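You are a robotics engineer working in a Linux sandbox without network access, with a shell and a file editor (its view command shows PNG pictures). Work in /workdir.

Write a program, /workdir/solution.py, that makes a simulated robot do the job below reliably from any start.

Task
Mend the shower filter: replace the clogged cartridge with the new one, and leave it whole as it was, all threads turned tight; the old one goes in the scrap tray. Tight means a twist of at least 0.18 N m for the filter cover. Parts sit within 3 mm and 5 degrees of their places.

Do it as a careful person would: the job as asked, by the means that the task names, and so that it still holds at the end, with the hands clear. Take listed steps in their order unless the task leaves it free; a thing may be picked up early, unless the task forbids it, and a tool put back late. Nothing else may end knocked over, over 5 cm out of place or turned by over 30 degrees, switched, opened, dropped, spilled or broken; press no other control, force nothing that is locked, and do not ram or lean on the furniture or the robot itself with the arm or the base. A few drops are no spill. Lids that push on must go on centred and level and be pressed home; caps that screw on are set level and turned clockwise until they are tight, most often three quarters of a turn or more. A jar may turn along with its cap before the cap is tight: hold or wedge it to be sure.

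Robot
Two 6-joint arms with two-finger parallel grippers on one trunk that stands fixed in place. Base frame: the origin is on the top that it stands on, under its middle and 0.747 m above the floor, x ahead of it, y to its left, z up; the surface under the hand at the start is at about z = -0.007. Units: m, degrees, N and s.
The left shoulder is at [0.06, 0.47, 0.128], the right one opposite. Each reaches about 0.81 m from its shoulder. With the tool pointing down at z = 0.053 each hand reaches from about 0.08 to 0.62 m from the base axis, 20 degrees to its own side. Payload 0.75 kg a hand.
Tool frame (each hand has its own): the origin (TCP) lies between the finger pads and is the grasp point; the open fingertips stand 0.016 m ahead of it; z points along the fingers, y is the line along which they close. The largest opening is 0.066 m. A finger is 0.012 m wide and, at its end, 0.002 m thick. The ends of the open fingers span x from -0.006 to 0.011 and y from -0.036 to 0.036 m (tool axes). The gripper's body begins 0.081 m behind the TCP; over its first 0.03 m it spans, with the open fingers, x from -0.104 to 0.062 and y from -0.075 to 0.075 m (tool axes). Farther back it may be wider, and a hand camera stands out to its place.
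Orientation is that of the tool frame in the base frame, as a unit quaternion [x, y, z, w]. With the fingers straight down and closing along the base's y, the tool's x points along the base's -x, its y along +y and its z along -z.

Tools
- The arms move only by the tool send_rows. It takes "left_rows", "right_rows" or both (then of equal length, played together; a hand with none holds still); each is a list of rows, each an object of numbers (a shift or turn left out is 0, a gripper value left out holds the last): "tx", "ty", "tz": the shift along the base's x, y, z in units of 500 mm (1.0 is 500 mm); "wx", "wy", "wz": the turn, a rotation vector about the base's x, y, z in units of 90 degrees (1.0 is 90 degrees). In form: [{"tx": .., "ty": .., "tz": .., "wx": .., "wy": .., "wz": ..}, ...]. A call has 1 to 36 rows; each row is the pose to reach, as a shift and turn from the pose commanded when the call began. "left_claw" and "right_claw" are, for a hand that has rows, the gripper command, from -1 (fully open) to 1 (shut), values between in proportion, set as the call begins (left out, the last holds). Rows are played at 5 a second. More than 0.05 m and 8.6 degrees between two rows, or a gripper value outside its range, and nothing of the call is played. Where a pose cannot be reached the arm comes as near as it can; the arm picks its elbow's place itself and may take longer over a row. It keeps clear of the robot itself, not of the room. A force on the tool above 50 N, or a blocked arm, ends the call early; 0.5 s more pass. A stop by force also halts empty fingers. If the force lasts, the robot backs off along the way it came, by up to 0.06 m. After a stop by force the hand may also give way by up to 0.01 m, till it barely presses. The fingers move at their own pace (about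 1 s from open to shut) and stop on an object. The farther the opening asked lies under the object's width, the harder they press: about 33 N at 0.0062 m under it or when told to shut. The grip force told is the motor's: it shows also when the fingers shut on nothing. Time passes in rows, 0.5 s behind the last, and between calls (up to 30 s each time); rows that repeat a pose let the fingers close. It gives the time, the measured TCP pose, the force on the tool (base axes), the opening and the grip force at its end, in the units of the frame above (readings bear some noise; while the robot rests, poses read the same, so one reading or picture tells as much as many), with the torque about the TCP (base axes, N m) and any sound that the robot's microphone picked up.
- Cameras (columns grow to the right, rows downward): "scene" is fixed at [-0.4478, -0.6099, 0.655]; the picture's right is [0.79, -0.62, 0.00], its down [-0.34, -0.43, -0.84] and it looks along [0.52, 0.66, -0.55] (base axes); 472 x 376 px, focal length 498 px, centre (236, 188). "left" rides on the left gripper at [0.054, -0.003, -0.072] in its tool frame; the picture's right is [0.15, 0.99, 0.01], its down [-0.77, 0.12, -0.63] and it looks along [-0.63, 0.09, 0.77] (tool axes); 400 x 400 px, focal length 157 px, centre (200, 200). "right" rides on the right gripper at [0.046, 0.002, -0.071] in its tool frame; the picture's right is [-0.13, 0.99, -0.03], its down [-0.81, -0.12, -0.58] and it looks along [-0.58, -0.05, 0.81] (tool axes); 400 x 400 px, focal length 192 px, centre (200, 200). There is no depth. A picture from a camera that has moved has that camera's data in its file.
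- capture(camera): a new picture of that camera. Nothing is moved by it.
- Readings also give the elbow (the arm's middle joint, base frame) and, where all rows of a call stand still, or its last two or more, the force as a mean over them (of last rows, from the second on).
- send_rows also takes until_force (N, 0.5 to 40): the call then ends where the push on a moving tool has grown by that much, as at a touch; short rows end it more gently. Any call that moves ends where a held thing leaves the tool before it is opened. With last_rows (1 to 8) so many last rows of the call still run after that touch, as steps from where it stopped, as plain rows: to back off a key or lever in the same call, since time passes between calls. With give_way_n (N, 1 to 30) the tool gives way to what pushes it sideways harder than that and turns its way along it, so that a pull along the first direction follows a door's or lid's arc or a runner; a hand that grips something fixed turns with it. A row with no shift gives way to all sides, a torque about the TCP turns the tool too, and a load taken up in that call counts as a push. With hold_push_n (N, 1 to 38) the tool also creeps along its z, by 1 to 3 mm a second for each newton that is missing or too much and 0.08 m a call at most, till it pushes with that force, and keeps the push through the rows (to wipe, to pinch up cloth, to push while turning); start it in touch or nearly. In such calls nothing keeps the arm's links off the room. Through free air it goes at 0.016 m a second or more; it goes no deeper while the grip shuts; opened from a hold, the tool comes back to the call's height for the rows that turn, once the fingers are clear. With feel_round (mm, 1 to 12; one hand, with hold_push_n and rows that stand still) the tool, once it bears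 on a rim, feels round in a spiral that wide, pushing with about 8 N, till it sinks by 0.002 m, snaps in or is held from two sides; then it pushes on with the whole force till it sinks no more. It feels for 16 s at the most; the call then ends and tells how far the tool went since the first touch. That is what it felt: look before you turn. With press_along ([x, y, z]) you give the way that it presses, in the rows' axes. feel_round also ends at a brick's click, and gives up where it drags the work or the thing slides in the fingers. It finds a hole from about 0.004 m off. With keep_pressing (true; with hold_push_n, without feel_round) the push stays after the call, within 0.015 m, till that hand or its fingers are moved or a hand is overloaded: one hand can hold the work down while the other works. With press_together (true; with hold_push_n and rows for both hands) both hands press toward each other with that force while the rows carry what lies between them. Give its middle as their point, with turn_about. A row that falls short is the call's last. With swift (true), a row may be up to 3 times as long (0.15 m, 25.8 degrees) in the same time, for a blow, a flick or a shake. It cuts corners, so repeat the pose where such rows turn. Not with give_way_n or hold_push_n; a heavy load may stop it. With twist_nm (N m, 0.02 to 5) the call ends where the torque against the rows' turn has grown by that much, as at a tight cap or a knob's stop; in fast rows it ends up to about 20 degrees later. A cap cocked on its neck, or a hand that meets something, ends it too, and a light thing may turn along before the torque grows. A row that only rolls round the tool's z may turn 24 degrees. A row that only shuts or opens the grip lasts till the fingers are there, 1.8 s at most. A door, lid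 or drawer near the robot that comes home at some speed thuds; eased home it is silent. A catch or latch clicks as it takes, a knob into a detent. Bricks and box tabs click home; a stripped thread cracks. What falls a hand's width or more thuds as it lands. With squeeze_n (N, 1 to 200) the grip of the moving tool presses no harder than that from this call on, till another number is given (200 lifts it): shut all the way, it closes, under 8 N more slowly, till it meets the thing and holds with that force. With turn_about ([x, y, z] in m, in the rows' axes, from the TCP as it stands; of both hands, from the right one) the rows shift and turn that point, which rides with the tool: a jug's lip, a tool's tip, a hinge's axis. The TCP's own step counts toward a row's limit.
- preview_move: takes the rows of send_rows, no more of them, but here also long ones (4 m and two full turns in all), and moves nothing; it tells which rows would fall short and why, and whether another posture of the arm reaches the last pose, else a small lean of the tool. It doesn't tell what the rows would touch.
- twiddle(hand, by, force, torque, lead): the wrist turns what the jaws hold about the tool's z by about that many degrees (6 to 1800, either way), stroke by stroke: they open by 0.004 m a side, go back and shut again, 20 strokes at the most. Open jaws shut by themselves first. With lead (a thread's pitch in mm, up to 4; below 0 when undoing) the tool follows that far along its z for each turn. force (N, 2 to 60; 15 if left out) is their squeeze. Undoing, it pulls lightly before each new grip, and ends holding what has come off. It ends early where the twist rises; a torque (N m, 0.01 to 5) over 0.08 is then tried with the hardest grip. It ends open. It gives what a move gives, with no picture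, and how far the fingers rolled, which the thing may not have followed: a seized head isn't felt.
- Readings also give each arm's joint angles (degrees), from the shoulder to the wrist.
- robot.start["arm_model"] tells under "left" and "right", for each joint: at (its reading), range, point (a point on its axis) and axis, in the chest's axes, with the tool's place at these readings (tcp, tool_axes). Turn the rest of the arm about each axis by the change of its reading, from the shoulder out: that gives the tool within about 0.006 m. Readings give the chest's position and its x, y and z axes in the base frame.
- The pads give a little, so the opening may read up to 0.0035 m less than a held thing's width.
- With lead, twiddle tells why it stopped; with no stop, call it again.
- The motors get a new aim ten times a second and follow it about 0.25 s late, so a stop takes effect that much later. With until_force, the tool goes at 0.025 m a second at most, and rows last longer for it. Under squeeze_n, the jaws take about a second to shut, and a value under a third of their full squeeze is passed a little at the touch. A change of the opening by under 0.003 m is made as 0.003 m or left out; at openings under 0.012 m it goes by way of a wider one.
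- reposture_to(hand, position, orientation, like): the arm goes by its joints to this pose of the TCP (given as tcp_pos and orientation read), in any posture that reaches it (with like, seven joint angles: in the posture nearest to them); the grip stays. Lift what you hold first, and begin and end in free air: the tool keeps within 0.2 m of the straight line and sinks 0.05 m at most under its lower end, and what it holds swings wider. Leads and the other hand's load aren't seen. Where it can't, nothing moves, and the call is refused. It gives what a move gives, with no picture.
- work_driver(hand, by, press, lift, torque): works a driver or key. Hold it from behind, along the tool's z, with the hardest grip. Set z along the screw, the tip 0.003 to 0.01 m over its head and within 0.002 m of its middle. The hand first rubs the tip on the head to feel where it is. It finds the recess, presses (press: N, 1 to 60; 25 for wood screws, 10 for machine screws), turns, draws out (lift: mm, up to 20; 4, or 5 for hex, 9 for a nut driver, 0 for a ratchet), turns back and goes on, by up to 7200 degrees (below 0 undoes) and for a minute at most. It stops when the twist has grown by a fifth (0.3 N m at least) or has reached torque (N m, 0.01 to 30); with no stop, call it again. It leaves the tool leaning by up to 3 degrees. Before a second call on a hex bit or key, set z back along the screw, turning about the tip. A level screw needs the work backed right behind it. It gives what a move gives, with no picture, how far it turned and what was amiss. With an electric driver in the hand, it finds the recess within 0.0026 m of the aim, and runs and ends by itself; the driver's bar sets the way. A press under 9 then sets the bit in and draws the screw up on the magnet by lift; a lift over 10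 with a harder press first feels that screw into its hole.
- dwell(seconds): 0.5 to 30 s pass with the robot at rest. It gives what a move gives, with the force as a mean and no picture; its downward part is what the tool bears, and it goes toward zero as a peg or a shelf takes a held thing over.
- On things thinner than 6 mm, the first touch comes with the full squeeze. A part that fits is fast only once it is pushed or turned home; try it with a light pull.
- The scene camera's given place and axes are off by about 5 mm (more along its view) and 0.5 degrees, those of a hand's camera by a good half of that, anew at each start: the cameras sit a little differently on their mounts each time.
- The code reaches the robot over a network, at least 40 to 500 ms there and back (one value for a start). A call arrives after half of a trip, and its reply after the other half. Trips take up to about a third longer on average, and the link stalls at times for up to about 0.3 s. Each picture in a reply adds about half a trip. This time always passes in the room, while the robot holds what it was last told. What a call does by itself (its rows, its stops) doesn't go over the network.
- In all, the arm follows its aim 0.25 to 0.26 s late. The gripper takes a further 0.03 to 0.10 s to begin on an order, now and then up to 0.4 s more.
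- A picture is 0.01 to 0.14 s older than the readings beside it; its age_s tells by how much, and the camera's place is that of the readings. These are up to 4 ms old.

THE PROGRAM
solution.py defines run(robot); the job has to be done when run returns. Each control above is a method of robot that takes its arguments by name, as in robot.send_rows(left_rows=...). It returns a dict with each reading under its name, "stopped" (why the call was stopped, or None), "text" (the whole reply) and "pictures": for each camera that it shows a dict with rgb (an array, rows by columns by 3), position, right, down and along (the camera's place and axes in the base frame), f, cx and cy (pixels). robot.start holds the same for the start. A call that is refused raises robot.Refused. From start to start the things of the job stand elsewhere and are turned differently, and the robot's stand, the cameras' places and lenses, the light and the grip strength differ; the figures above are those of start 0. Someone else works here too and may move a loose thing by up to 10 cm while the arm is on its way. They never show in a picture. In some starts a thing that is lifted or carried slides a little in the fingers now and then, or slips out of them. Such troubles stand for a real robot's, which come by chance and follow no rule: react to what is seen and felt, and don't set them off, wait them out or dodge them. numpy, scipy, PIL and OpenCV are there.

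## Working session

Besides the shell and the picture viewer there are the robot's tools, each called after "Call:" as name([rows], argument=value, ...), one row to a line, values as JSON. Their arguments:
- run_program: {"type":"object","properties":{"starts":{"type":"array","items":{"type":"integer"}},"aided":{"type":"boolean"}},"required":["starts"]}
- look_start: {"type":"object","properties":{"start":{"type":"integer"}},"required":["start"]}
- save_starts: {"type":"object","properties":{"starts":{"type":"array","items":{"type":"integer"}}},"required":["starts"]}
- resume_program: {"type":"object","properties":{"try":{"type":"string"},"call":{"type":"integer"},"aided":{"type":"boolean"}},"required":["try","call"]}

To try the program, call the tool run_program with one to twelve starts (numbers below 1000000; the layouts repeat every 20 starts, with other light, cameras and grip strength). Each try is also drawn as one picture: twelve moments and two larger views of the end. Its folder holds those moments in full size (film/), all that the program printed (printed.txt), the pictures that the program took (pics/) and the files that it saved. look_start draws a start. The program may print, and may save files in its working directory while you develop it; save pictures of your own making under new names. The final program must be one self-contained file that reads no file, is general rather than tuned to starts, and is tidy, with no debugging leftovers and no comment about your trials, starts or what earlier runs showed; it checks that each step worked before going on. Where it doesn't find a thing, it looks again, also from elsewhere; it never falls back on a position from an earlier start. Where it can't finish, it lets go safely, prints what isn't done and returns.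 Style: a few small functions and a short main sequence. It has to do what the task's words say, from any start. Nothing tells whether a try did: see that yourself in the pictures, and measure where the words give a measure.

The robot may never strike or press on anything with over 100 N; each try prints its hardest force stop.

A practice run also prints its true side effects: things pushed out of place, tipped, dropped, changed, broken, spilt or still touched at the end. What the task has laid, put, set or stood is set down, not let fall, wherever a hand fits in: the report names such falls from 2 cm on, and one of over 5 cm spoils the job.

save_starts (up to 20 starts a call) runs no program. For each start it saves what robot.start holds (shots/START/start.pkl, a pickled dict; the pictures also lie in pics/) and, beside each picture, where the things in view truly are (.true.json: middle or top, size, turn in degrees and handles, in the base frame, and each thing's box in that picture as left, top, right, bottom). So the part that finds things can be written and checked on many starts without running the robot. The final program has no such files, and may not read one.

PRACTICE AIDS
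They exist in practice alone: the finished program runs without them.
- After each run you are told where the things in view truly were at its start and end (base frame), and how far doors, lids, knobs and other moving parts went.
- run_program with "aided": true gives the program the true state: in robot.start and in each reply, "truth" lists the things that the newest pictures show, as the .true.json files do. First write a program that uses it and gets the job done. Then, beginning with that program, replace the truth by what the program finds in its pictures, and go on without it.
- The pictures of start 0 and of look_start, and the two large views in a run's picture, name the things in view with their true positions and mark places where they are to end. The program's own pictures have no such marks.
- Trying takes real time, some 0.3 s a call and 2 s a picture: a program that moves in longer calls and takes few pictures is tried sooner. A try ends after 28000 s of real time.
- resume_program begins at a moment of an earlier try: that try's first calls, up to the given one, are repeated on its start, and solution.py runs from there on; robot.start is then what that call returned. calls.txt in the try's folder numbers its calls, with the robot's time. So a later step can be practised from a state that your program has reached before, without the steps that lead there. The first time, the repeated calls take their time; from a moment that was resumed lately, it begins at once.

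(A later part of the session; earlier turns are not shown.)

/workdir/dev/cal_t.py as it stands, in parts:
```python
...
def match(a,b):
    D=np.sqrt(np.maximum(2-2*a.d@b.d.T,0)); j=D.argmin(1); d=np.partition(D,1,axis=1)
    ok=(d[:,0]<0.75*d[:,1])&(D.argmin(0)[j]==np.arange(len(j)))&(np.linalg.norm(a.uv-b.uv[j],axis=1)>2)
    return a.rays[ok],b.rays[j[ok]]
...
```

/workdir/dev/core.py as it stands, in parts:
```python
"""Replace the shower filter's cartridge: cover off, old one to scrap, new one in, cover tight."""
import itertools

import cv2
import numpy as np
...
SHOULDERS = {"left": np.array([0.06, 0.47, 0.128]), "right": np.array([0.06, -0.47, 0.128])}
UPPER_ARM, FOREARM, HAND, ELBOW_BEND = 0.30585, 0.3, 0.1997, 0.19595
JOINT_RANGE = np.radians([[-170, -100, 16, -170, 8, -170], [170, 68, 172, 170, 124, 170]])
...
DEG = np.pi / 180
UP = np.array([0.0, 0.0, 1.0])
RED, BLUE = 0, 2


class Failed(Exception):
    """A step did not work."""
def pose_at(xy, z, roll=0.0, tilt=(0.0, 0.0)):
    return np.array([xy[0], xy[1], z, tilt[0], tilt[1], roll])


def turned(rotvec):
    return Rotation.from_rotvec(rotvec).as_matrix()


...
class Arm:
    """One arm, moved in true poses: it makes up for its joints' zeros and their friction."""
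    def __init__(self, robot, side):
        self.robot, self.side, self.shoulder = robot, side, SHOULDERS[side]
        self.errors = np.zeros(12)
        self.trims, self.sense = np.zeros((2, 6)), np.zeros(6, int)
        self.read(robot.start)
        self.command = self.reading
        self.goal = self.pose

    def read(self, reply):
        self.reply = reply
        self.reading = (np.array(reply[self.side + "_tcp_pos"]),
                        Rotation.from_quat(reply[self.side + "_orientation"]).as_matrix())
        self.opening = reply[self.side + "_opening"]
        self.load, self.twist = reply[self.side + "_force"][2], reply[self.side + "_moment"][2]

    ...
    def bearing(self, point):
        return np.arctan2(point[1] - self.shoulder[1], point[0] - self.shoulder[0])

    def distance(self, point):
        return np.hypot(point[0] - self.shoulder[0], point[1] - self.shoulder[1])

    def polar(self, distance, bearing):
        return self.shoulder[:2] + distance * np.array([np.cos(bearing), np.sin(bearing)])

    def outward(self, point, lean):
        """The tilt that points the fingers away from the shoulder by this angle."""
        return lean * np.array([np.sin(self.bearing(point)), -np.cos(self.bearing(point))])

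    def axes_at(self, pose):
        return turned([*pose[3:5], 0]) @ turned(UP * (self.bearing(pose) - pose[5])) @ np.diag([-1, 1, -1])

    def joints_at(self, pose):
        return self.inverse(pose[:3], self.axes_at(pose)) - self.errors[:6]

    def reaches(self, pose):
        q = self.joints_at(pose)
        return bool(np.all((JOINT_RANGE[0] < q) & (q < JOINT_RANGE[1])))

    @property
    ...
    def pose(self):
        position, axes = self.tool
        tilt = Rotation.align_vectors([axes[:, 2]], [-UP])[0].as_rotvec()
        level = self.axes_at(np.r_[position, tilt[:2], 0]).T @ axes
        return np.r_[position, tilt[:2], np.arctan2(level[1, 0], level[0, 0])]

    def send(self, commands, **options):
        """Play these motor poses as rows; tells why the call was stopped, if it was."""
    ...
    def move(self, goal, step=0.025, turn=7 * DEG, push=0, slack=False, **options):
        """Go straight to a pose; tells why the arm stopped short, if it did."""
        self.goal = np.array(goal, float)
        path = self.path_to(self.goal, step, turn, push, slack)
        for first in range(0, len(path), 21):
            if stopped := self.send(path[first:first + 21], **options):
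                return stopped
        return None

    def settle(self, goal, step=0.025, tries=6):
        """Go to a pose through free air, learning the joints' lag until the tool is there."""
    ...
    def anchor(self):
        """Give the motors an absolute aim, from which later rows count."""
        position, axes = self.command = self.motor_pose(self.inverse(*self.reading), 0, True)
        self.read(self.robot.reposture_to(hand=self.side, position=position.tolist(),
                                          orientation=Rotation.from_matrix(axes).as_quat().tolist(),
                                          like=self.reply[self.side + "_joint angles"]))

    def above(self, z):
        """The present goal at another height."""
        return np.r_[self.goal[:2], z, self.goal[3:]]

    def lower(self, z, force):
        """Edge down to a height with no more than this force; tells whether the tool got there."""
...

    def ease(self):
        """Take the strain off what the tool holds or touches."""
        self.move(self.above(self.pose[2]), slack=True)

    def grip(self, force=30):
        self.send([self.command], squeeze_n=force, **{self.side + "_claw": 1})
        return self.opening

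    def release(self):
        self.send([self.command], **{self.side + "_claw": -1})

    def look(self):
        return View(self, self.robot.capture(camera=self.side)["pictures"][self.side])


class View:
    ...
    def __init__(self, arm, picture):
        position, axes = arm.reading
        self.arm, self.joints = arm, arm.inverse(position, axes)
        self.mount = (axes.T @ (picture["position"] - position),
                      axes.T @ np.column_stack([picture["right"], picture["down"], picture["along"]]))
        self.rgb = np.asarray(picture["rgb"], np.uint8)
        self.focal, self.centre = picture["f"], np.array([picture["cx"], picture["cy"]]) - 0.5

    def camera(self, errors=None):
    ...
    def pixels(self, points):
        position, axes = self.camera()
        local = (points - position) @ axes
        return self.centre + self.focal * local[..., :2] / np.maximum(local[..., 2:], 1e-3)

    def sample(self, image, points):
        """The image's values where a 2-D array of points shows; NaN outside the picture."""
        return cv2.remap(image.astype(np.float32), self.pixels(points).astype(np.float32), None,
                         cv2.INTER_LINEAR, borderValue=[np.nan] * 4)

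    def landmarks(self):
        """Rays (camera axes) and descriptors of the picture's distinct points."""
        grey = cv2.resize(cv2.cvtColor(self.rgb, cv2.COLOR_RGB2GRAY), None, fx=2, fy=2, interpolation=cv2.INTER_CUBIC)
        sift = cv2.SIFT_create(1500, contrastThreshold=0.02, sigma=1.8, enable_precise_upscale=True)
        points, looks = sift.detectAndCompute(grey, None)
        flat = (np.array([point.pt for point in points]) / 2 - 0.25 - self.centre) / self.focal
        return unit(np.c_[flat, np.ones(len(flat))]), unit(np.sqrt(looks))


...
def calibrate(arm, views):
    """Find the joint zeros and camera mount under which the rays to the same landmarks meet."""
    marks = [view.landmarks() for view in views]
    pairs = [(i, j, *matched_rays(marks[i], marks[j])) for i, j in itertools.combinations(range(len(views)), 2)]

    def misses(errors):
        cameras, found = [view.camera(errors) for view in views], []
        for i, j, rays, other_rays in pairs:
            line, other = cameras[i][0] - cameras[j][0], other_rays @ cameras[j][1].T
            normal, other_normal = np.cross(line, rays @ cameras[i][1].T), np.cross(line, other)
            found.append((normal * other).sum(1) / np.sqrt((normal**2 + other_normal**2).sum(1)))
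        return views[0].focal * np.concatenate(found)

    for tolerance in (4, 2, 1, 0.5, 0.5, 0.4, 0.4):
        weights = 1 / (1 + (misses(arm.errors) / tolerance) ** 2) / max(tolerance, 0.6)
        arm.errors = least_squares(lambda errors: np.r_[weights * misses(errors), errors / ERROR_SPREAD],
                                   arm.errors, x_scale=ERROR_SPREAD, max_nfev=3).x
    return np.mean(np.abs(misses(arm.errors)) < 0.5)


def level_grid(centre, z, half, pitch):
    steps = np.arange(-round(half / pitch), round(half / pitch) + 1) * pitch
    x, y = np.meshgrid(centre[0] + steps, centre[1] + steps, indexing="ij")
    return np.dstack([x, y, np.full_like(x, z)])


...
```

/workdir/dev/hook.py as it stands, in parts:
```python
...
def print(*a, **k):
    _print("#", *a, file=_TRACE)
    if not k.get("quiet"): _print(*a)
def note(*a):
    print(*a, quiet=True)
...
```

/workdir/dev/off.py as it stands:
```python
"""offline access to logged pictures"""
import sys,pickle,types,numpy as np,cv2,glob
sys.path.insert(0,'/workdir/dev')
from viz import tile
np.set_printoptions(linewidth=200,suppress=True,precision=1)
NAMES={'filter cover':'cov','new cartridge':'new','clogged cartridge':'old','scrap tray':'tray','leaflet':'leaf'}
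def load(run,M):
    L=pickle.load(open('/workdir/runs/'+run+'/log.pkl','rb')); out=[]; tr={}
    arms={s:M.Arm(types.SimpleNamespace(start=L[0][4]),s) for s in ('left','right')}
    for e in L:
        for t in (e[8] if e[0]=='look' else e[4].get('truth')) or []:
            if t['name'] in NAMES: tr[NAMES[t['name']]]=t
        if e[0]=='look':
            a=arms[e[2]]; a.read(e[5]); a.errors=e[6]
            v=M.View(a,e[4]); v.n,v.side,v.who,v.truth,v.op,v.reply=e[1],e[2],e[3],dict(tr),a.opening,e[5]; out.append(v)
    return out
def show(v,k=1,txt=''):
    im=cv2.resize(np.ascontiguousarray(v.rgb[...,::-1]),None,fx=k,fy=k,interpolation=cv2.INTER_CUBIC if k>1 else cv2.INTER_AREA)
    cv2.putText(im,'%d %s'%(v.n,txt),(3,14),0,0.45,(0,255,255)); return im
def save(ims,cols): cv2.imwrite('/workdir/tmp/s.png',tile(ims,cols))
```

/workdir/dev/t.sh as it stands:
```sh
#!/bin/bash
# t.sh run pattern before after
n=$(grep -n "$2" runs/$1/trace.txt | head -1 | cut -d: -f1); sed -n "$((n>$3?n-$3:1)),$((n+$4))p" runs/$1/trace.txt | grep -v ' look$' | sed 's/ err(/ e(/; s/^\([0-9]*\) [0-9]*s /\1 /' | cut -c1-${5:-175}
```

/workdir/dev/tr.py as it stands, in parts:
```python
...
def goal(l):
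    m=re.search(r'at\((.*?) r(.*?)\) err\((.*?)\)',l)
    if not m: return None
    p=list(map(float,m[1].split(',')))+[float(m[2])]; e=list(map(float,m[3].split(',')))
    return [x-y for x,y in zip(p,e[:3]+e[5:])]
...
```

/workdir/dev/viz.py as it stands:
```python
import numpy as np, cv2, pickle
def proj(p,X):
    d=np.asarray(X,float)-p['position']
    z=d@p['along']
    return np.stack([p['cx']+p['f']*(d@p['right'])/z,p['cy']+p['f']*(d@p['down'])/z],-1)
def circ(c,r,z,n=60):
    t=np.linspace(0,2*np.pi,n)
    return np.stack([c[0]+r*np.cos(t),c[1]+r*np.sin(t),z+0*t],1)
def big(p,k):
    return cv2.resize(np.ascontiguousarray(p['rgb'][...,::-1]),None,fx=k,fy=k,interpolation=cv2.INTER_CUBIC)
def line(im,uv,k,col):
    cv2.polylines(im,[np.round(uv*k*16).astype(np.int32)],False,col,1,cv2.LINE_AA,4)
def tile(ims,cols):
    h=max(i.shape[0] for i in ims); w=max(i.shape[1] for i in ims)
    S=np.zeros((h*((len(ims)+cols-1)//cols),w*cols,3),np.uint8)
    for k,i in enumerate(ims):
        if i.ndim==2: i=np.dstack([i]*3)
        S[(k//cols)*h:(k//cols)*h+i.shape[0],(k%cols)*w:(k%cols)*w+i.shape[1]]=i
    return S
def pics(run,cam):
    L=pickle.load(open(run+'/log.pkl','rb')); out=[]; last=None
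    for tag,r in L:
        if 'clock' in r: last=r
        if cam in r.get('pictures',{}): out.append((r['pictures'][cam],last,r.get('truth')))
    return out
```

```bash
cd /workdir; for r in 012_start3 012_start8; do dev/t.sh $r "# turned" 6 5 150; done; grep -h "# turned\|# cover on" runs/01[12]*/trace.txt | cut -c1-45 | paste - -; for f in runs/012*/trace.txt; do grep -A2 "# turned" $f | grep -o "r-\?[0-9]*) \|Mz[-0-9.]*" | tr '\n' ' '; echo; done
```

```text
228 r release at(100.7,-153.7,129.3 r140) e(0.2,-0.2,0.0,-0.2,0.2,0.0) F(1,-3,-1) Mz0.02 op66.1
229 r  at(101.2,-153.5,129.3 r-3) e(0.7,-0.0,0.0,-0.2,0.1,137.1) F(1,3,-1) Mz-0.02 op66.1
230 r  at(100.9,-153.2,129.3 r-140) e(0.4,0.3,0.0,-0.1,-0.0,0.4) F(0,0,-2) Mz-0.04 op66.1
231 r grip at(101.2,-153.3,129.3 r-140) e(0.7,0.2,0.0,-0.2,-0.2,-0.0) F(-1,-2,-1) Mz-0.04 op58.0 cov(93,-153,100 y174 t0)
232 r anchor moved [0. 0. 0.] 
233 r  at(101.5,-153.5,129.1 r-113) e(1.0,-0.0,0.4,-0.1,-0.0,-42.9) F(-1,-2,-1) Mz0.01 op58.0 cov(93,-153,100 y147 t0) STOP stopped in row 8 (right ha
# turned 587.1457988165427
234 r  at(101.5,-153.6,129.1 r-111) e(1.0,-0.1,-0.0,-0.2,-0.0,-1.2) F(0,3,0) Mz0.16 op58.0 cov(93,-153,100 y144 t0)
235 r  at(101.5,-153.6,129.1 r-108) e(1.0,-0.1,-0.0,-0.2,0.0,-1.2) F(2,-1,-1) Mz0.17 op58.0 cov(93,-153,100 y142 t0)
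236 r  at(101.5,-153.6,129.1 r-108) e(0.0,0.0,0.0,0.0,0.0,0.0) F(-0,4,-0) Mz0.06 op58.0
237 r release at(101.3,-153.6,129.1 r-108) e(-0.2,-0.0,-0.0,-0.0,0.1,-0.1) F(-0,4,-2) Mz0.01 op66.1
238 r  at(102.1,-153.1,200.0 r-108) e(1.6,0.4,0.0,0.1,0.1,0.1) F(0,1,-6) Mz0.02 op66.1
222 r release at(180.7,-128.8,114.9 r140) e(-0.8,-0.3,-2.0,0.0,0.2,-0.3) F(3,10,1) Mz-0.02 op66.0 cov(185,-126,93 y-78 t0)
223 r  at(181.0,-128.8,114.9 r-7) e(-0.5,-0.3,-0.0,0.1,0.0,133.1) F(1,2,-2) Mz-0.07 op66.0
224 r  at(181.2,-129.1,115.0 r-140) e(-0.3,-0.6,0.1,0.0,0.1,0.2) F(0,2,-1) Mz-0.05 op66.0
225 r grip at(181.0,-128.3,115.2 r-140) e(-0.5,0.2,0.3,0.2,0.0,0.1) F(-1,-1,0) Mz-0.07 op52.7
226 r anchor moved [0.  0.  0.1] 
227 r  at(181.1,-128.1,115.1 r-136) e(-0.4,0.4,0.5,0.2,-0.1,-65.5) F(3,8,4) Mz-0.06 op52.7 cov(185,-126,93 y-81 t0) STOP stopped in row 4 (right hand)
# turned 844.4928097532166
228 r  at(181.1,-128.2,115.0 r-135) e(-0.4,0.3,-0.1,0.2,-0.1,-2.9) F(1,-1,0) Mz0.41 op52.7 cov(185,-126,93 y-82 t0)
229 r  at(181.1,-128.2,115.0 r-135) e(-0.4,0.3,0.0,0.2,-0.1,-3.5) F(1,-1,-1) Mz0.50 op52.7 cov(184,-126,93 y-82 t0)
230 r  at(181.1,-128.2,115.1 r-135) e(0.0,0.0,0.1,-0.0,-0.0,0.0) F(0,5,0) Mz0.00 op52.7 cov(185,-126,93 y-82 t0)
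231 r release at(181.1,-128.0,115.1 r-135) e(0.1,0.2,0.1,0.1,0.0,-0.1) F(3,5,0) Mz0.03 op65.7
232 r  at(181.7,-129.0,200.9 r-135) e(0.2,-0.5,0.9,0.4,-0.2,0.2) F(1,1,-6) Mz-0.02 op65.7
# cover on 0.1348500975869056 0.1312877300073	# cover on 0.14298000882055611 0.131784894372
# cover on 0.1419194555819485 0.1340006339913	# cover on 0.15140500815979652 0.125908488801
# turned 6.712462076633841	# cover on 0.11263503045545853 0.111550511158
# turned 657.1590269617597	# cover on 0.13292844245496477 0.116332147449
# turned 738.0040528653262	# cover on 0.13330288915384625 0.132542971673
# turned 587.1457988165427	# cover on 0.12402573954804494 0.119602803286
# turned 1015.1278246762503	# cover on 0.13429232642406885 0.127285624880
# turned 604.741062528625	# cover on 0.118263531057763 0.11182979334101
# turned 1120.4703905464698	# cover on 0.12565183544248884 0.122343921646
# turned 658.6300585030077	# cover on 0.1314337649639252 0.1233987122121
# turned 844.4928097532166	# cover on 0.14338443818388644 0.134760017282
# turned 1042.9153002964217	
r-134)  Mz0.62 r-135)  Mz0.52 
r-43)  Mz0.61 r-43)  Mz0.60 
r38)  Mz0.59 r38)  Mz0.54 
r-111)  Mz0.16 r-108)  Mz0.17 
r35)  Mz0.49 r35)  Mz0.53 
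r-95)  Mz0.57 r-95)  Mz0.56 
r-136)  Mz0.04 r-133)  Mz0.04 
r-40)  Mz0.28 r-39)  Mz0.39 
r-135)  Mz0.41 r-135)  Mz0.50 
r63)  Mz0.51 r63)  Mz0.49 
```

```bash
cd /workdir; cp dev/core.py dev/main.py; python3 - <<'E'
s=open('dev/main.py').read()
s=s.replace("import itertools\n","import itertools\nfrom collections import namedtuple\n")
s=s.replace("RED, BLUE = 0, 2\n",'''
# A part: the circles that show on it (radius, depth under its top), how blue its top may be, and its width.
Part = namedtuple("Part", "name rings blueness width")
CAP_RINGS = ((0.0068, 0.0), (0.0202, 0.003))
NEW = Part("new cartridge", CAP_RINGS, (0.3, 9), 0.04)
OLD = Part("old cartridge", CAP_RINGS, (-9, 0.2), 0.04)
COVER = Part("cover", ((0.0262, 0.003), (0.024, 0.071)), (-0.05, 0.6), 0.055)
FILTER = Part("filter", CAP_RINGS + ((0.0262, -0.003),), (-9, 0.3), 0.055)
# The seat is the top of a seated cartridge. These lie so far under it, roughly:
TABLE_DROP, CARTRIDGE_DROP, COVER_DROP = 0.14, 0.04, 0.047
GRASP_DEPTH, CARRY_RISE, STROKE, TIGHT = 0.03, 0.11, 140 * DEG, 0.42
# Where a hand looks the table over from: distance from the shoulder, bearing inward, roll and lean.
LOOKOUTS = ((0.2, 30, 0, 0), (0.37, 50, -40, 0), (0.38, 70, 45, 0), (0.42, 78, 0, 25), (0.3, 90, 80, 0),
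            (0.18, 95, 0, 0), (0.25, 80, 0, 30), (0.25, 50, 0, 30), (0.19, 60, 0, 0))
LOOKOUT_HEIGHT = 0.33
''')
s=s.replace('''        self.goal = self.pose

''','''        self.goal = self.pose
        self.survey, self.fingers, self.table_colour = [], None, None

''')
s=s.replace('''    def reaches(self, pose):
        q = self.joints_at(pose)
        return bool(np.all((JOINT_RANGE[0] < q) & (q < JOINT_RANGE[1])))
''','''    def ceiling(self, pose):
        """The greatest height at which the arm reaches this pose."""
        back = -HAND * self.axes_at(pose)[:, 2]
        return self.shoulder[2] - back[2] + np.sqrt(max(REACH**2 - self.distance(pose[:3] + back) ** 2, 0))

    def lean_at(self, point):
        """The least lean that leaves room to lift something from this point."""
        leans = np.arange(0, 65, 5) * DEG
        return next((lean for lean in leans if self.ceiling(pose_at(point, 0, 0, self.outward(point, lean)))
                     > point[2] + CARRY_RISE), leans[-1])

    def lookout(self, distance, bearing, roll, lean):
        inward = -np.sign(self.shoulder[1]) * DEG
        xy = self.polar(distance, bearing * inward)
        return pose_at(xy, LOOKOUT_HEIGHT, roll * inward, self.outward(xy, lean * DEG))
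''')
s=s.replace("ELBOW_BEND = 0.30585, 0.3, 0.1997, 0.19595","ELBOW_BEND, REACH = 0.30585, 0.3, 0.1997, 0.19595, 0.602")
s=s.replace("self.goal = np.array(goal, float)","self.goal = np.r_[goal[:2], min(goal[2], self.ceiling(goal)), goal[3:]]")
s=s.replace('''    def grip(self, force=30):
        self.send([self.command], squeeze_n=force, **{self.side + "_claw": 1})
        return self.opening
''','''    def holds(self, part):
        return abs(self.opening - part.width) < 0.007

    def grip(self, part):
        self.send([self.command], squeeze_n=30, **{self.side + "_claw": 1})
        return self.holds(part)
''')
s=s.replace('''    def release(self):
        self.send''','''    def release(self):
        self.move(self.above(self.pose[2]), slack=True)
        self.send''')
s=s.replace('''    def ease(self):
        """Take the strain off what the tool holds or touches."""
        self.move(self.above(self.pose[2]), slack=True)

''','')
s=s.replace('''    def release(self):
''','''    def release(self):
        """Take the strain off what the fingers hold, then open them."""
''')
a=s.index("    def sample(self, image"); b=s.index("    def landmarks")
s=s[:a]+'''    def colours(self, grid):
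        """Log colours, less the table's, where a grid of points shows; NaN off the picture and on the fingers."""
        image = np.where(self.arm.fingers[..., None], np.nan, self.logs - self.arm.table_colour)
        patch = cv2.remap(image, self.pixels(grid).astype(np.float32), None, cv2.INTER_LINEAR, borderValue=[np.nan] * 3)
        return cv2.GaussianBlur(patch, (5, 5), 1.1)

'''+s[b:]
s=s.replace('''np.uint8)
''','''np.uint8)
        self.logs = np.log(self.rgb.astype(np.float32) + 8)
''')
s=s.replace("    return np.mean(np.abs(misses(arm.errors)) < 0.5)\n","")
s=s[:s.index("def level_grid")]+'''def level_grid(centre, half, pitch):
    steps = np.arange(-round(half / pitch), round(half / pitch) + 1) * pitch
    return centre + np.stack(np.meshgrid(steps, steps, 0, indexing="ij"), axis=-1)[:, :, 0]


def peak(grid, score):
    return grid[np.unravel_index(score.argmax(), score.shape)], score.max()


def correlate(image, kernel):
    return cv2.filter2D(image, -1, kernel, borderType=cv2.BORDER_CONSTANT)


def consensus(maps, quorum=1):
    """The mean over the views that see a cell, weakened where fewer than the quorum do."""
    return np.nansum(maps, axis=0) / np.maximum(np.isfinite(maps).sum(axis=0), quorum)


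def ring_score(views, grid, radius, pitch):
    """How well colour edges follow a level circle round each point of the grid (up to 1)."""
    edges = []
    for view in views:
        along_x, along_y = np.gradient(view.colours(grid), axis=(0, 1))
        slopes = (along_x + 1j * along_y) ** 2
        edges.append(slopes.sum(axis=2) * (np.abs(slopes).sum(axis=2) + (0.008 + 7 * pitch) ** 2) ** -1)
    edge = consensus(edges, len(views) / 2)
    offsets = level_grid(0, 1.2 * radius + 3 * pitch, pitch) @ [1, 1j, 0]
    ring = np.exp(-((np.abs(offsets) - radius) / (0.7 * pitch + 0.05 * radius)) ** 2)
    kernel = ring / ring.sum() * np.exp(2j * np.angle(offsets))
    return correlate(edge.real, kernel.real) + correlate(edge.imag, kernel.imag)


def locate(views, part, guess, half=0.04, spread=0.02):
    """The middle of a standing part's top within these bounds of a guess, or None."""
    pitch, found = max(0.0005, half / 160), []
    for rise in np.linspace(-spread, spread, 2 * round(spread / (4 * pitch - 0.001)) + 1):
        grid = level_grid(guess + UP * rise, half, pitch)
        score = np.mean([ring_score(views, grid - UP * depth, radius, pitch) for radius, depth in part.rings], axis=0)
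        blueness = ndimage.gaussian_filter(consensus([view.colours(grid) @ [-1, 0, 1] for view in views]), 0.009 / pitch)
        off_mast = np.linalg.norm(grid[..., :2], axis=-1) > 0.07
        found.append(peak(grid, score * off_mast * (part.blueness[0] < blueness) * (blueness < part.blueness[1])))
    top, score = max(found, key=lambda match: match[1])
    return top if score > 0.35 else None


def table_maps(views, grid):
    """The shares of the views in which each point of the grid looks like bare table, and red."""
    colours = np.array([view.colours(grid) for view in views])
    red, green, blue = np.moveaxis(colours, -1, 0)
    bare = (np.ptp(colours, axis=-1) < 0.14) & (-0.6 < green) & (green < 0.3)
    return [consensus(np.where(np.isnan(red), np.nan, kind)) for kind in (bare, red - green > np.maximum(green - blue, 0.3))]


def locate_tray(views, seat):
    """The middle of the red tray, or None."""
    grid = level_grid(seat + [0, 0.25, 0.015 - TABLE_DROP], 0.35, 0.003)
    bare, red = table_maps(views, grid)
    evidence = (red - bare) * (np.linalg.norm((grid - seat)[..., :2], axis=-1) > 0.09)
    outlines = [np.all(np.abs(level_grid(0, 0.11, 0.003) @ turned(UP * yaw)) <= [0.083, 0.068, 0], axis=-1)
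                for yaw in np.arange(0, 180, 10) * DEG]
    middle, score = peak(grid, np.max([correlate(evidence, inside / inside.sum()) for inside in outlines], axis=0))
    return middle if score > 0.25 else None


def room_around(views, centre, points):
    """How far the bare table stretches round each of these points near a place on it."""
    grid = level_grid(centre, 0.4, 0.004)
    room = ndimage.distance_transform_edt(ndimage.median_filter(table_maps(views, grid)[0], 5) > 0.6) * 0.004
    return ndimage.map_coordinates(room, np.moveaxis((points - grid[0, 0])[..., :2] / 0.004, -1, 0), order=1)


def clearest_roll(arm, views, foot):
    """The roll that keeps the hand farthest from other things when it works over a place on the table."""
    rolls = np.arange(-135, 136, 15) * DEG
    outline = np.array([[-0.11, 0, 0], [-0.07, 0, 0], [0, 0.06, 0], [0, -0.06, 0], [0.06, 0, 0]])
    points = np.array([foot + outline @ arm.axes_at(pose_at(foot, 0, roll)).T for roll in rolls])
    return rolls[np.argmax(np.minimum(room_around(views, foot, points), 0.03).sum(axis=1) - 0.004 * np.abs(rolls))]


def parking_place(arm, seat):
    """The place on the table, in easy reach, with the most room round it and on the way from the filter."""
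    foot = seat - UP * TABLE_DROP
    places = level_grid(foot, 0.22, 0.01)
    room = room_around(arm.survey, foot, np.array([places, 0.7 * places + 0.3 * foot]))
    reach = np.linalg.norm((places - arm.shoulder)[..., :2], axis=-1)
    handy = (0.23 < reach) & (reach < 0.4) & (places[..., 0] > 0) & (np.linalg.norm(places - foot, axis=-1) > 0.14)
    place, room = peak(places, np.minimum(room[0], room[1] + 0.04) * handy)
    if room < 0.04:
        raise Failed("there is no room to put the cover down")
    return place


def tour(arm, shift=0.0):
    """Pictures of the whole table, from the lookouts or so far beyond them."""
    views = []
    for distance, *angles in LOOKOUTS:
        arm.settle(arm.lookout(distance + shift, *angles), step=0.03, tries=1)
        views.append(arm.look())
    return views


def inspect(arm, point):
    """Close pictures of a point from several sides."""
    views, tilt = [], arm.outward(point, arm.lean_at(point))
    stand = point + turned([*tilt, 0]) @ UP * 0.085
    for back, roll in ((0.07, 0), (0, -110), (0, 0), (0, 110)):
        xy = arm.polar(max(arm.distance(stand) - back, 0.16), arm.bearing(stand))
        arm.settle(pose_at(xy, stand[2], roll * DEG, tilt), tries=1)
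        views.append(arm.look())
    return views


def withdraw(arm):
    """Rise straight out of the work and draw back to the arm's own side."""
    arm.move(arm.above(max(arm.pose[2], 0.24)), step=0.015)
    for lookout in (LOOKOUTS[-1], LOOKOUTS[0]):
        arm.move(arm.lookout(*lookout), step=0.035)


def get_ready(arm):
    """Look the table over, and learn the fingers' outline, the table's colour and the arm's errors from it."""
    arm.move(arm.above(LOOKOUT_HEIGHT))
    arm.anchor()
    arm.survey = tour(arm)
    withdraw(arm)
    logs = np.array([view.logs for view in arm.survey])
    brightest = logs.mean(axis=-1).max(axis=0)
    arm.fingers = ndimage.binary_dilation(ndimage.binary_opening(brightest < np.percentile(brightest, [8, 60]).mean()),
                                          iterations=4)
    arm.table_colour = np.median(logs[:, :logs.shape[1] // 3], axis=(0, 1, 2))
    calibrate(arm, arm.survey)


def search(arm, name, finder, views=None):
    """What the finder makes out in these pictures or, failing that, in new ones from changing places."""
    for pictures in itertools.chain([views] if views else [], (tour(arm, shift) for shift in (0.0, 0.04))):
        if (found := finder(pictures)) is not None:
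            return found
    raise Failed(f"the {name} is not to be seen")


def search_part(arm, part, height, views=None):
    return search(arm, part.name, lambda seen: locate(seen, part, np.array([0.2, -0.1, height]), 0.32), views)


def measure(arm, part, guess):
    """The exact top of a part in the filter, with the arm calibrated for working there."""
    views = inspect(arm, guess)
    calibrate(arm, arm.survey + views)
    return locate(views, part, guess)


def lift(arm, part, seat):
    """Draw the held part straight up, slowly at first, until it can pass over the filter."""
    arm.move(arm.above(arm.pose[2] + 0.055), step=0.003)
    arm.move(arm.above(seat[2] + CARRY_RISE), step=0.015)
    check_hold(arm, part)


def check_hold(arm, part):
    if not arm.holds(part):
        raise Failed(f"the {part.name} slipped out of the fingers")


def take(arm, part, guess, seat):
    """Grip a part that stands near the guess, if a last look shows it still there; tells whether that worked."""
    views = inspect(arm, guess)
    if (top := locate(views, part, guess)) is None:
        return False
    lean = arm.lean_at(top)
    roll = 0 if lean else clearest_roll(arm, views, np.r_[top[:2], seat[2] - TABLE_DROP])
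    arm.move(pose_at(top, top[2] + 0.07, roll, arm.outward(top, lean)))
    arm.settle(arm.above(top[2] + 0.025))
    again = locate([arm.look()], part, top, spread=0)
    if again is None or np.linalg.norm(again - top) > 0.006:
        return False
    arm.settle(arm.above(top[2] - GRASP_DEPTH * np.cos(lean)), step=0.01, tries=3)
    return arm.grip(part)


def pick(arm, part, guess, seat):
    """Take a part and lift it, searching anew whenever it is not where it was."""
    for _ in range(4):
        if take(arm, part, guess, seat):
            return lift(arm, part, seat)
        let_go(arm)
        guess = search_part(arm, part, guess[2])
    raise Failed(f"the {part.name} could not be gripped")


def put(arm, part, pose, force=4):
    """Bring the held part over its place and lower it by touch, since it may have slid in the fingers."""
    arm.settle(np.r_[pose[:2], arm.goal[2], pose[3:]])
    check_hold(arm, part)
    arm.settle(arm.above(pose[2] + 0.055), step=0.01, tries=2)
    arm.lower(pose[2] - 0.025, force)
    check_hold(arm, part)


def let_go(arm):
    """Set down whatever the hand still holds, open it and withdraw."""
    if 0.02 < arm.opening < 0.063:
        arm.lower(0.02, 4)
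    arm.release()
    withdraw(arm)


def regrip(arm, roll):
    arm.release()
    arm.move(np.r_[arm.above(arm.pose[2])[:5], roll], slack=True)
    if not arm.grip(COVER):
        raise Failed("the cover is no longer between the fingers")


def unscrew(arm, seat):
    """Turn the gripped cover back, stroke by stroke, until a light pull lifts it."""
    for _ in range(8):
        for roll in (0, -STROKE):
            arm.move(pose_at(seat, arm.pose[2] + 0.0012, min(roll, arm.pose[5])), push=-2)
        height = arm.pose[2]
        arm.move(arm.above(height + 0.006), step=0.003)
        if arm.pose[2] > height + 0.002:
            arm.move(arm.above(height + 0.016), step=0.003)
        if arm.pose[2] > height + 0.008:
            return
        regrip(arm, STROKE)
    raise Failed("the cover does not come off")


def screw_on(arm, seat):
    """Turn the gripped cover on, in small steps once it resists, until it is tight; tells how far it went."""
    total, resists = 0, False
    for _ in range(120):
        if arm.pose[5] > STROKE - 2 * DEG:
            regrip(arm, -STROKE)
        height, roll = arm.pose[[2, 5]]
        if resists:
            stopped = arm.move(pose_at(seat, height, roll + 4 * DEG), slack=True)
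        else:
            stopped = arm.move(pose_at(seat, height - 0.0006, min(roll + 71 * DEG, STROKE)),
                               turn=4 * DEG, push=2, twist_nm=0.2)
        total += arm.pose[5] - roll
        if resists and arm.twist > TIGHT:
            arm.move(arm.pose, slack=True)
            return total
        resists = stopped or arm.twist > 0.12
    raise Failed("the cover does not come tight")


def find_seat(arm):
    rough = search_part(arm, FILTER, TABLE_DROP, arm.survey)
    if (seat := measure(arm, FILTER, rough)) is None:
        arm.survey = tour(arm, 0.04)
        raise Failed("the filter cannot be made out")
    return seat


def remove_cover(arm, seat):
    """Unscrew the cover and stand it on the table; tells where its top is."""
    place = parking_place(arm, seat)
    top = np.r_[place[:2], seat[2] - COVER_DROP]
    arm.move(pose_at(seat, seat[2] + 0.08, STROKE))
    arm.settle(arm.above(seat[2] + 0.03))
    arm.settle(arm.above(seat[2] - 0.02), step=0.01, tries=2)
    if arm.grip(COVER):
        unscrew(arm, seat)
        lift(arm, COVER, seat)
        put(arm, COVER, pose_at(top, top[2] - GRASP_DEPTH, clearest_roll(arm, arm.survey, place)))
    elif not arm.holds(OLD):
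        raise Failed("the fingers missed the cover")
    arm.release()
    return top


def scrap_old(arm, seat):
    """Pull the clogged cartridge and stand it in the tray, following the tray if that is moved."""
    tray = search(arm, "tray", lambda views: locate_tray(views, seat), arm.survey)
    top = measure(arm, OLD, seat)
    pick(arm, OLD, seat if top is None else top, seat)
    lean, roll = np.linalg.norm(arm.goal[3:5]), arm.goal[5]
    for back in (0, 0, 0.12, 0, 0.2, 0):
        xy = arm.polar(max(arm.distance(tray) - back, 0.18), arm.bearing(tray))
        arm.move(pose_at(xy, seat[2] + CARRY_RISE, 0, arm.outward(xy, lean)))
        arm.move(arm.above(seat[2] + back))
        check_hold(arm, OLD)
        if (seen := locate_tray([arm.look()], seat)) is not None:
            if np.linalg.norm(seen[:2] - xy) < 0.03:
                put(arm, OLD, arm.above(seat[2] - CARTRIDGE_DROP - GRASP_DEPTH))
                return arm.release()
            tray = seen
    raise Failed("the tray is not to be seen")


def seat_new(arm, seat):
    """Push the new cartridge into the socket until it stands as low as the old one did."""
    pick(arm, NEW, search_part(arm, NEW, seat[2] - CARTRIDGE_DROP, arm.survey), seat)
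    put(arm, NEW, pose_at(seat, seat[2] - GRASP_DEPTH, 90 * DEG), force=32)
    arm.release()
    for _ in range(3):
        arm.move(arm.above(seat[2] + 0.08), step=0.01)
        if (top := locate(inspect(arm, seat), NEW, seat + UP * 0.012)) is None:
            raise Failed("the new cartridge is not in the socket")
        if top[2] < seat[2] + 0.0015:
            return
        press_home(arm, top, seat)
    raise Failed("the new cartridge does not go home")


def press_home(arm, top, seat):
    """Press on the cartridge's cap with shut fingers."""
    arm.settle(pose_at(top, top[2] + 0.03))
    arm.grip(NEW)
    arm.lower(seat[2] + 0.005, 36)
    arm.move(arm.above(top[2] + 0.03), step=0.01)
    arm.release()


def refit_cover(arm, seat, cover):
    """Set the cover on the neck and screw it tight; one that sits high or binds early is put back for a new try."""
    pick(arm, COVER, cover, seat)
    put(arm, COVER, pose_at(seat, seat[2] - 0.015, -STROKE))
    if arm.pose[2] < seat[2] + 0.03:
        if screw_on(arm, seat) > 360 * DEG:
            return arm.release()
        unscrew(arm, seat)
    lift(arm, COVER, seat)
    put(arm, COVER, pose_at(cover, cover[2] - GRASP_DEPTH))
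    raise Failed("the cover does not catch its thread")


def attempt(step, arm, *known):
    """Do a step, up to three times if it goes wrong, and leave the hand open and clear."""
    for tries_left in (2, 1, 0):
        try:
            return step(arm, *known)
        except (Failed, arm.robot.Refused) as trouble:
            if not tries_left:
                raise
            print(f"Trying again: {trouble}.")
        finally:
            let_go(arm)


def run(robot):
    left, right = Arm(robot, "left"), Arm(robot, "right")
    todo = ["cover off", "old cartridge into the tray", "new cartridge in", "cover on and tight"]
    try:
        for arm in (left, right):
            arm.move(arm.above(LOOKOUT_HEIGHT))
            arm.anchor()
            arm.move(arm.lookout(*LOOKOUTS[0]))
        get_ready(left)
        get_ready(right)
        seat = attempt(find_seat, right)
        cover = attempt(remove_cover, right, seat)
        todo.pop(0)
        attempt(scrap_old, left, seat)
        todo.pop(0)
        attempt(seat_new, right, seat)
        todo.pop(0)
        attempt(refit_cover, right, seat, cover)
        print("Done: the new cartridge is in, the cover is tight and the old cartridge is in the tray.")
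    except (Failed, robot.Refused) as trouble:
        print(f"Not done: {', '.join(todo)} ({trouble}).")
'''
s=s.replace('''    arm.move(arm.above(LOOKOUT_HEIGHT))
    arm.anchor()
    arm.survey = tour''','''    arm.survey = tour''')
open('dev/main.py','w').write(s)
E
cat > dev/build.py <<'E'
"""solution.py = main.py + notes + logging hook"""
import sys
s=open('/workdir/dev/main.py').read()
def before(line,note):
    global s
    assert s.count(line)==1,(line,s.count(line))
    i=s.index(line); j=s.rfind('\n',0,i)+1; s=s[:j]+s[j:i]+note+'\n'+s[j:]
before("return top if score >","note('locate', part.name, len(views), half, top * 1000, '%.2f' % score)")
before("return middle if score >","note('tray', len(views), middle * 1000, '%.2f' % score)")
before("if room < ","note('park', place * 1000, '%.3f' % room)")
before("return total","note('turned %.0f' % (total / DEG))")
s+=open('/workdir/dev/hook.py').read()
for extra in sys.argv[1:]: s+=open(extra).read()
open('/workdir/solution.py','w').write(s)
E
python3 dev/build.py; cat > tmp/a.py <<'E'
import sys,time; sys.path.insert(0,'dev')
from off import *; import main
from main import *
def prep(V):
    for side,n in (('right',6),('left',7)):
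        R=[v for v in V if v.side==side]; arm=R[0].arm; arm.survey=R[:n]
        logs = np.array([view.logs for view in arm.survey]); brightest = logs.mean(axis=-1).max(axis=0)
        arm.fingers = ndimage.binary_dilation(ndimage.binary_opening(brightest < np.percentile(brightest, [8, 60]).mean()),iterations=4)
        arm.table_colour = np.median(logs[:, :logs.shape[1] // 3], axis=(0, 1, 2))
f=lambda p: p if p is None else p*1000
for run in ('012_start0','012_start5','012_start6'):
    V=load(run,main); prep(V); R=[v for v in V if v.side=='right']; Lv=[v for v in V if v.side=='left']; a=R[0].arm
    t=time.time(); P=search_part(a,FILTER,0.14,R[:6]); print(f(P),time.time()-t)
    t=time.time(); H=locate(R[6:11],FILTER,P); print(f(H),time.time()-t)
    Q=parking_place(a,H); print(f(search_part(a,NEW,0.1,R[:6])),f(locate(Lv[7:10],OLD,H)),f(Q),clearest_roll(a,R[:6],Q)/DEG,f(locate_tray(Lv[:7],H)),f(locate_tray(Lv[-4:-3],H)),a.lean_at(H)/DEG,Lv[0].arm.lean_at(H)/DEG)
    op=[v for v in R[11:] if v.op>0.063]; t=np.array(op[-2].truth['cov']['centre']); t[2]=H[2]-0.047
    C=locate(op[-4:-1],COVER,t); print(f(C),f(locate(op[-2:-1],COVER,C,spread=0)))
for n in range(20):
    if n!=10:
        S=pickle.load(open('shots/%d/start.pkl'%n,'rb')); print(n,np.array(S['left_tcp_pos'])*100,np.array(S['right_tcp_pos'])*100,end='; ')
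E
python3 tmp/a.py
```

```text
[100. -52. 140.] 1.34909987449646
[ 99. -54. 142.] 2.732245922088623
[  18. -308.  100.] [103.5 -48.  148. ] [ 299. -274.    2.] 0.0 [147. 253.  17.] [147. 253.  17.] 0.0 5.0
[ 146. -309.   94.] [ 146.  -309.5   94. ]
[350. -94. 140.] 1.4044511318206787
[348. -94. 142.] 2.783015012741089
[ 294. -256.  100.] [342.5 -89.  138. ] [ 128. -204.    2.] 0.0 [381. 210.  17.] [384. 207.  17.] 0.0 35.0
[  77.5 -255.    93. ] [  78.  -255.5   93. ]
[214.  -96.  126.7] 1.4254474639892578
[213.5 -97.  126.7] 2.8248260021209717
[ 296.  -180.    86.7] [ 223.5 -102.   128.7] [   3.5 -207.   -13.3] 0.0 [102.5 186.    1.7] [105.5 180.    1.7] 0.0 20.0
[  22.5 -251.5   80.7] [  22.5 -251.    80.7]
0 [39.6 46.9 25.5] [ 37.2 -37.3  26.1]; 1 [30.1 47.  32.5] [ 28.9 -35.2  33.7]; 2 [28.8  1.7 23.6] [ 28.2 -21.3  30.4]; 3 [39.6 47.1 27.4] [ 25.5 -37.4  28. ]; 4 [34.   9.  22.9] [ 31.2 -16.4  23. ]; 5 [34.5  7.  23.1] [ 30.7 -17.4  23.2]; 6 [28.5  4.6 27.6] [ 28.8 -20.5  27.9]; 7 [34.4  7.8 23.1] [ 32.5 -26.3  29.6]; 8 [28.8  0.1 23. ] [ 27.  -22.9  31.7]; 9 [34.   9.3 23.5] [ 29.8 -18.8  28.2]; 11 [33.8  9.9 22.9] [ 34.3 -23.6  23.1]; 12 [34.4  7.5 22.8] [ 30.6 -17.5  27.2]; 13 [32.6 13.3 23.4] [ 30.5 -17.8  30.1]; 14 [32.8 12.9 26.5] [ 32.3 -14.2  27. ]; 15 [34.6  6.2 22.5] [ 31.1 -16.6  27.5]; 16 [39.5 47.1 20.3] [ 33.7 -48.5  34. ]; 17 [29.8 47.  22.4] [ 38.1 -38.8  22.9]; 18 [39.5 46.9 20.3] [ 28.9 -30.3  36.3]; 19 [39.5 46.9 20.3] [ 32.2 -37.4  31.8]; 
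```

```bash
cd /workdir; sed -i 's/arm.move(arm.above(LOOKOUT_HEIGHT))/arm.move(arm.above(max(arm.pose[2], LOOKOUT_HEIGHT)))/' dev/main.py; python3 dev/build.py
```

```text
(no output)
```

Call:
run_program(starts=[13,16,17,18], aided=true)

```text
start 13: the program ran to its end; ended at 644 s after 331 calls; force stops 0; side effects: none; picture: runs/013_start13/film.png
truly, at the start (base frame, m): new cartridge middle [0.174, -0.028, 0.048], turned -15.0 degrees; filter cover middle [0.108, -0.077, 0.098], turned -84.0 degrees; clogged cartridge middle [0.108, -0.077, 0.089], turned -84.0 degrees; scrap top [0.127, 0.216, 0.001], turned -86.0 degrees; leaflet middle [0.394, -0.118, 0.138], turned -87.0 degrees; scrap tray middle [0.127, 0.216, 0.012], turned -86.0 degrees; cross handle middle [0.338, -0.508, 0.006], turned -19.0 degrees
truly, at the end (base frame, m): new cartridge middle [0.107, -0.077, 0.089], turned -124.0 degrees; filter cover middle [0.108, -0.077, 0.098], turned 1.0 degrees; clogged cartridge middle [0.126, 0.215, 0.052], turned -75.0 degrees; scrap top [0.128, 0.215, 0.001], turned -86.0 degrees; cross handle middle [0.338, -0.508, 0.006], turned -19.0 degrees; scrap tray middle [0.128, 0.215, 0.012], turned -86.0 degrees; leaflet middle [0.394, -0.118, 0.138], turned -87.0 degrees; tape measure middle [0.483, -0.559, 0.031], turned -142.0 degrees
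Trying again: the cover slipped out of the fingers.
Done: the new cartridge is in, the cover is tight and the old cartridge is in the tray.

start 16: the program ran to its end; ended at 572 s after 332 calls; force stops 5, the hardest at 65 N; side effects: sf scrap was pushed out of place; picture: runs/013_start16/film.png
truly, at the start (base frame, m): new cartridge middle [0.288, -0.201, 0.044], turned -17.0 degrees; filter cover middle [0.176, -0.211, 0.09], turned -14.0 degrees; clogged cartridge middle [0.176, -0.211, 0.081], turned -102.0 degrees; scrap top [0.312, 0.051, 0.001], turned -87.0 degrees; leaflet middle [0.461, -0.343, 0.137], turned -94.0 degrees; cross handle middle [0.27, -0.645, 0.006], turned 6.0 degrees
truly, at the end (base frame, m): new cartridge middle [0.176, -0.211, 0.081], turned -136.0 degrees; filter cover middle [0.176, -0.211, 0.09], turned -85.0 degrees; clogged cartridge middle [0.462, -0.168, 0.048], turned -83.0 degrees; scrap top [0.436, -0.103, 0.001], turned -98.0 degrees; leaflet middle [0.493, -0.42, 0.137], turned -98.0 degrees; cross handle middle [0.27, -0.645, 0.006], turned 6.0 degrees
Trying again: the old cartridge slipped out of the fingers.
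Done: the new cartridge is in, the cover is tight and the old cartridge is in the tray.

start 17: the program ran to its end; ended at 540 s after 309 calls; force stops 0; side effects: none; picture: runs/013_start17/film.png
truly, at the start (base frame, m): new cartridge middle [0.267, -0.168, 0.042], turned 5.0 degrees; filter cover middle [0.151, -0.135, 0.092], turned -78.0 degrees; clogged cartridge middle [0.151, -0.135, 0.083], turned -78.0 degrees; scrap top [0.13, 0.18, -0.005], turned -71.0 degrees; leaflet middle [0.435, -0.19, 0.123], turned -81.0 degrees; cross handle middle [0.411, -0.492, 0.0], turned -4.0 degrees; scrap tray middle [0.13, 0.18, 0.007], turned -71.0 degrees; tape measure middle [0.609, -0.674, 0.025], turned -147.0 degrees
truly, at the end (base frame, m): new cartridge middle [0.152, -0.135, 0.083], turned -111.0 degrees; filter cover middle [0.151, -0.135, 0.092], turned 23.0 degrees; clogged cartridge middle [0.13, 0.175, 0.046], turned -73.0 degrees; scrap top [0.13, 0.18, -0.005], turned -71.0 degrees; leaflet middle [0.435, -0.19, 0.123], turned -81.0 degrees; cross handle middle [0.411, -0.492, 0.0], turned -4.0 degrees; scrap tray middle [0.13, 0.18, 0.007], turned -71.0 degrees
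Done: the new cartridge is in, the cover is tight and the old cartridge is in the tray.

start 18: the program ran to its end; ended at 550 s after 318 calls; force stops 0; side effects: none; picture: runs/013_start18/film.png
truly, at the start (base frame, m): new cartridge middle [0.061, -0.287, 0.046], turned -92.0 degrees; filter cover middle [0.095, -0.117, 0.094], turned 25.0 degrees; clogged cartridge middle [0.095, -0.117, 0.085], turned -88.0 degrees; scrap top [0.156, 0.173, 0.001], turned -90.0 degrees; leaflet middle [0.327, -0.193, 0.136], turned -101.0 degrees; cross handle middle [0.287, -0.499, 0.006], turned -22.0 degrees; scrap tray middle [0.156, 0.173, 0.012], turned -90.0 degrees
truly, at the end (base frame, m): new cartridge middle [0.094, -0.117, 0.085], turned 37.0 degrees; filter cover middle [0.095, -0.117, 0.093], turned 46.0 degrees; clogged cartridge middle [0.159, 0.171, 0.05], turned -72.0 degrees; scrap top [0.156, 0.173, 0.001], turned -90.0 degrees; leaflet middle [0.327, -0.193, 0.136], turned -101.0 degrees; cross handle middle [0.287, -0.499, 0.006], turned -22.0 degrees; scrap tray middle [0.156, 0.173, 0.012], turned -90.0 degrees
Done: the new cartridge is in, the cover is tight and the old cartridge is in the tray.
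```

```bash
cd /workdir; python3 dev/slides.py runs/013_*; grep -n "^#" runs/013_start16/trace.txt | cut -c1-110; grep -n "^#" runs/013_start13/trace.txt | cut -c1-110
```

```text
013_start13 253 cov LOST 16mm t0
013_start16 132 old slid 26>27 t0>4; 175 old slid 27>28 t6>2; 180 old slid 27>26 t2>6; 180 tray moved 193mm t0; 180 leaf moved 80mm t0; 195 old LOST 15mm t0
013_start17 
013_start18 163 tray slid 69>65 t0>0
1:#  new(288,-201,44 y-17 t0) cov(176,-211,90 y-14 t0) old(176,-211,81 y-102 t0)
50:# locate filter 9 0.32 [ 178.  -214.   126.7] 0.63
59:# locate filter 4 0.04 [ 178.  -213.   127.7] 0.49
65:# park [   8.  -143.   -12.3] 0.124
111:# tray 9 [307.   31.    2.7] 0.97
120:# locate old cartridge 4 0.04 [ 157.5 -218.5  128.7] 0.61
129:# locate old cartridge 4 0.04 [ 157.5 -219.5  127.7] 0.64
135:# locate old cartridge 1 0.04 [ 158.5 -222.   127.7] 0.63
148:# tray 1 [ 175.  -230.     2.7] 0.02
153:# Trying again: the old cartridge slipped out of the fingers.
159:# tray 9 [310.   31.    2.7] 0.97
168:# locate old cartridge 4 0.04 [ 161.5 -224.   135.7] 0.49
177:# locate old cartridge 4 0.04 [ 161.5 -224.   135.7] 0.55
185:# locate old cartridge 1 0.04 [ 160.5 -221.   135.7] 0.39
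194:# tray 1 [ 460.  -209.     2.7] 0.94
198:# tray 1 [ 484.  -227.     2.7] 0.62
217:# locate new cartridge 9 0.32 [ 288.  -204.    94.3] 0.83
226:# locate new cartridge 4 0.04 [ 290.  -204.    90.3] 0.84
233:# locate new cartridge 1 0.04 [ 289.5 -203.    90.3] 0.83
277:# locate new cartridge 4 0.04 [ 178.  -213.   128.7] 0.81
291:# locate cover 4 0.04 [   6.5 -140.    81.7] 0.55
298:# locate cover 1 0.04 [   5.5 -138.5   81.7] 0.58
348:# turned 635
356:# Done: the new cartridge is in, the cover is tight and the old cartridge is in the tray.
1:#  new(174,-28,48 y-15 t0) cov(108,-77,98 y-84 t0) old(108,-77,89 y-84 t0) tray(127,216,12 y-86 t0)
50:# locate filter 9 0.32 [ 94.  -70.  133.3] 0.55
59:# locate filter 4 0.04 [ 95.  -74.  137.3] 0.58
65:# park [ 185.  -274.    -2.7] 0.106
124:# tray 9 [122.  218.   12.3] 0.91
133:# locate old cartridge 4 0.04 [107.5 -71.5 144.3] 0.81
142:# locate old cartridge 4 0.04 [107.5 -71.5 144.3] 0.79
148:# locate old cartridge 1 0.04 [107.5 -71.5 144.3] 0.82
158:# tray 1 [125.  200.   12.3] 0.51
189:# locate new cartridge 9 0.32 [160.  -26.   97.3] 0.89
198:# locate new cartridge 4 0.04 [161.  -25.   96.3] 0.94
203:# locate new cartridge 1 0.04 [161.  -25.   96.3] 0.93
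246:# locate new cartridge 4 0.04 [ 95.  -74.5 137.3] 0.93
260:# locate cover 4 0.04 [ 185.5 -273.    88.3] 0.72
264:# locate cover 1 0.04 [ 186.  -273.    88.3] 0.75
270:# Trying again: the cover slipped out of the fingers.
284:# locate cover 4 0.04 [ 174.  -282.5   88.3] 0.72
289:# locate cover 1 0.04 [ 173.5 -282.    88.3] 0.72
343:# turned 743
351:# Done: the new cartridge is in, the cover is tight and the old cartridge is in the tray.
```

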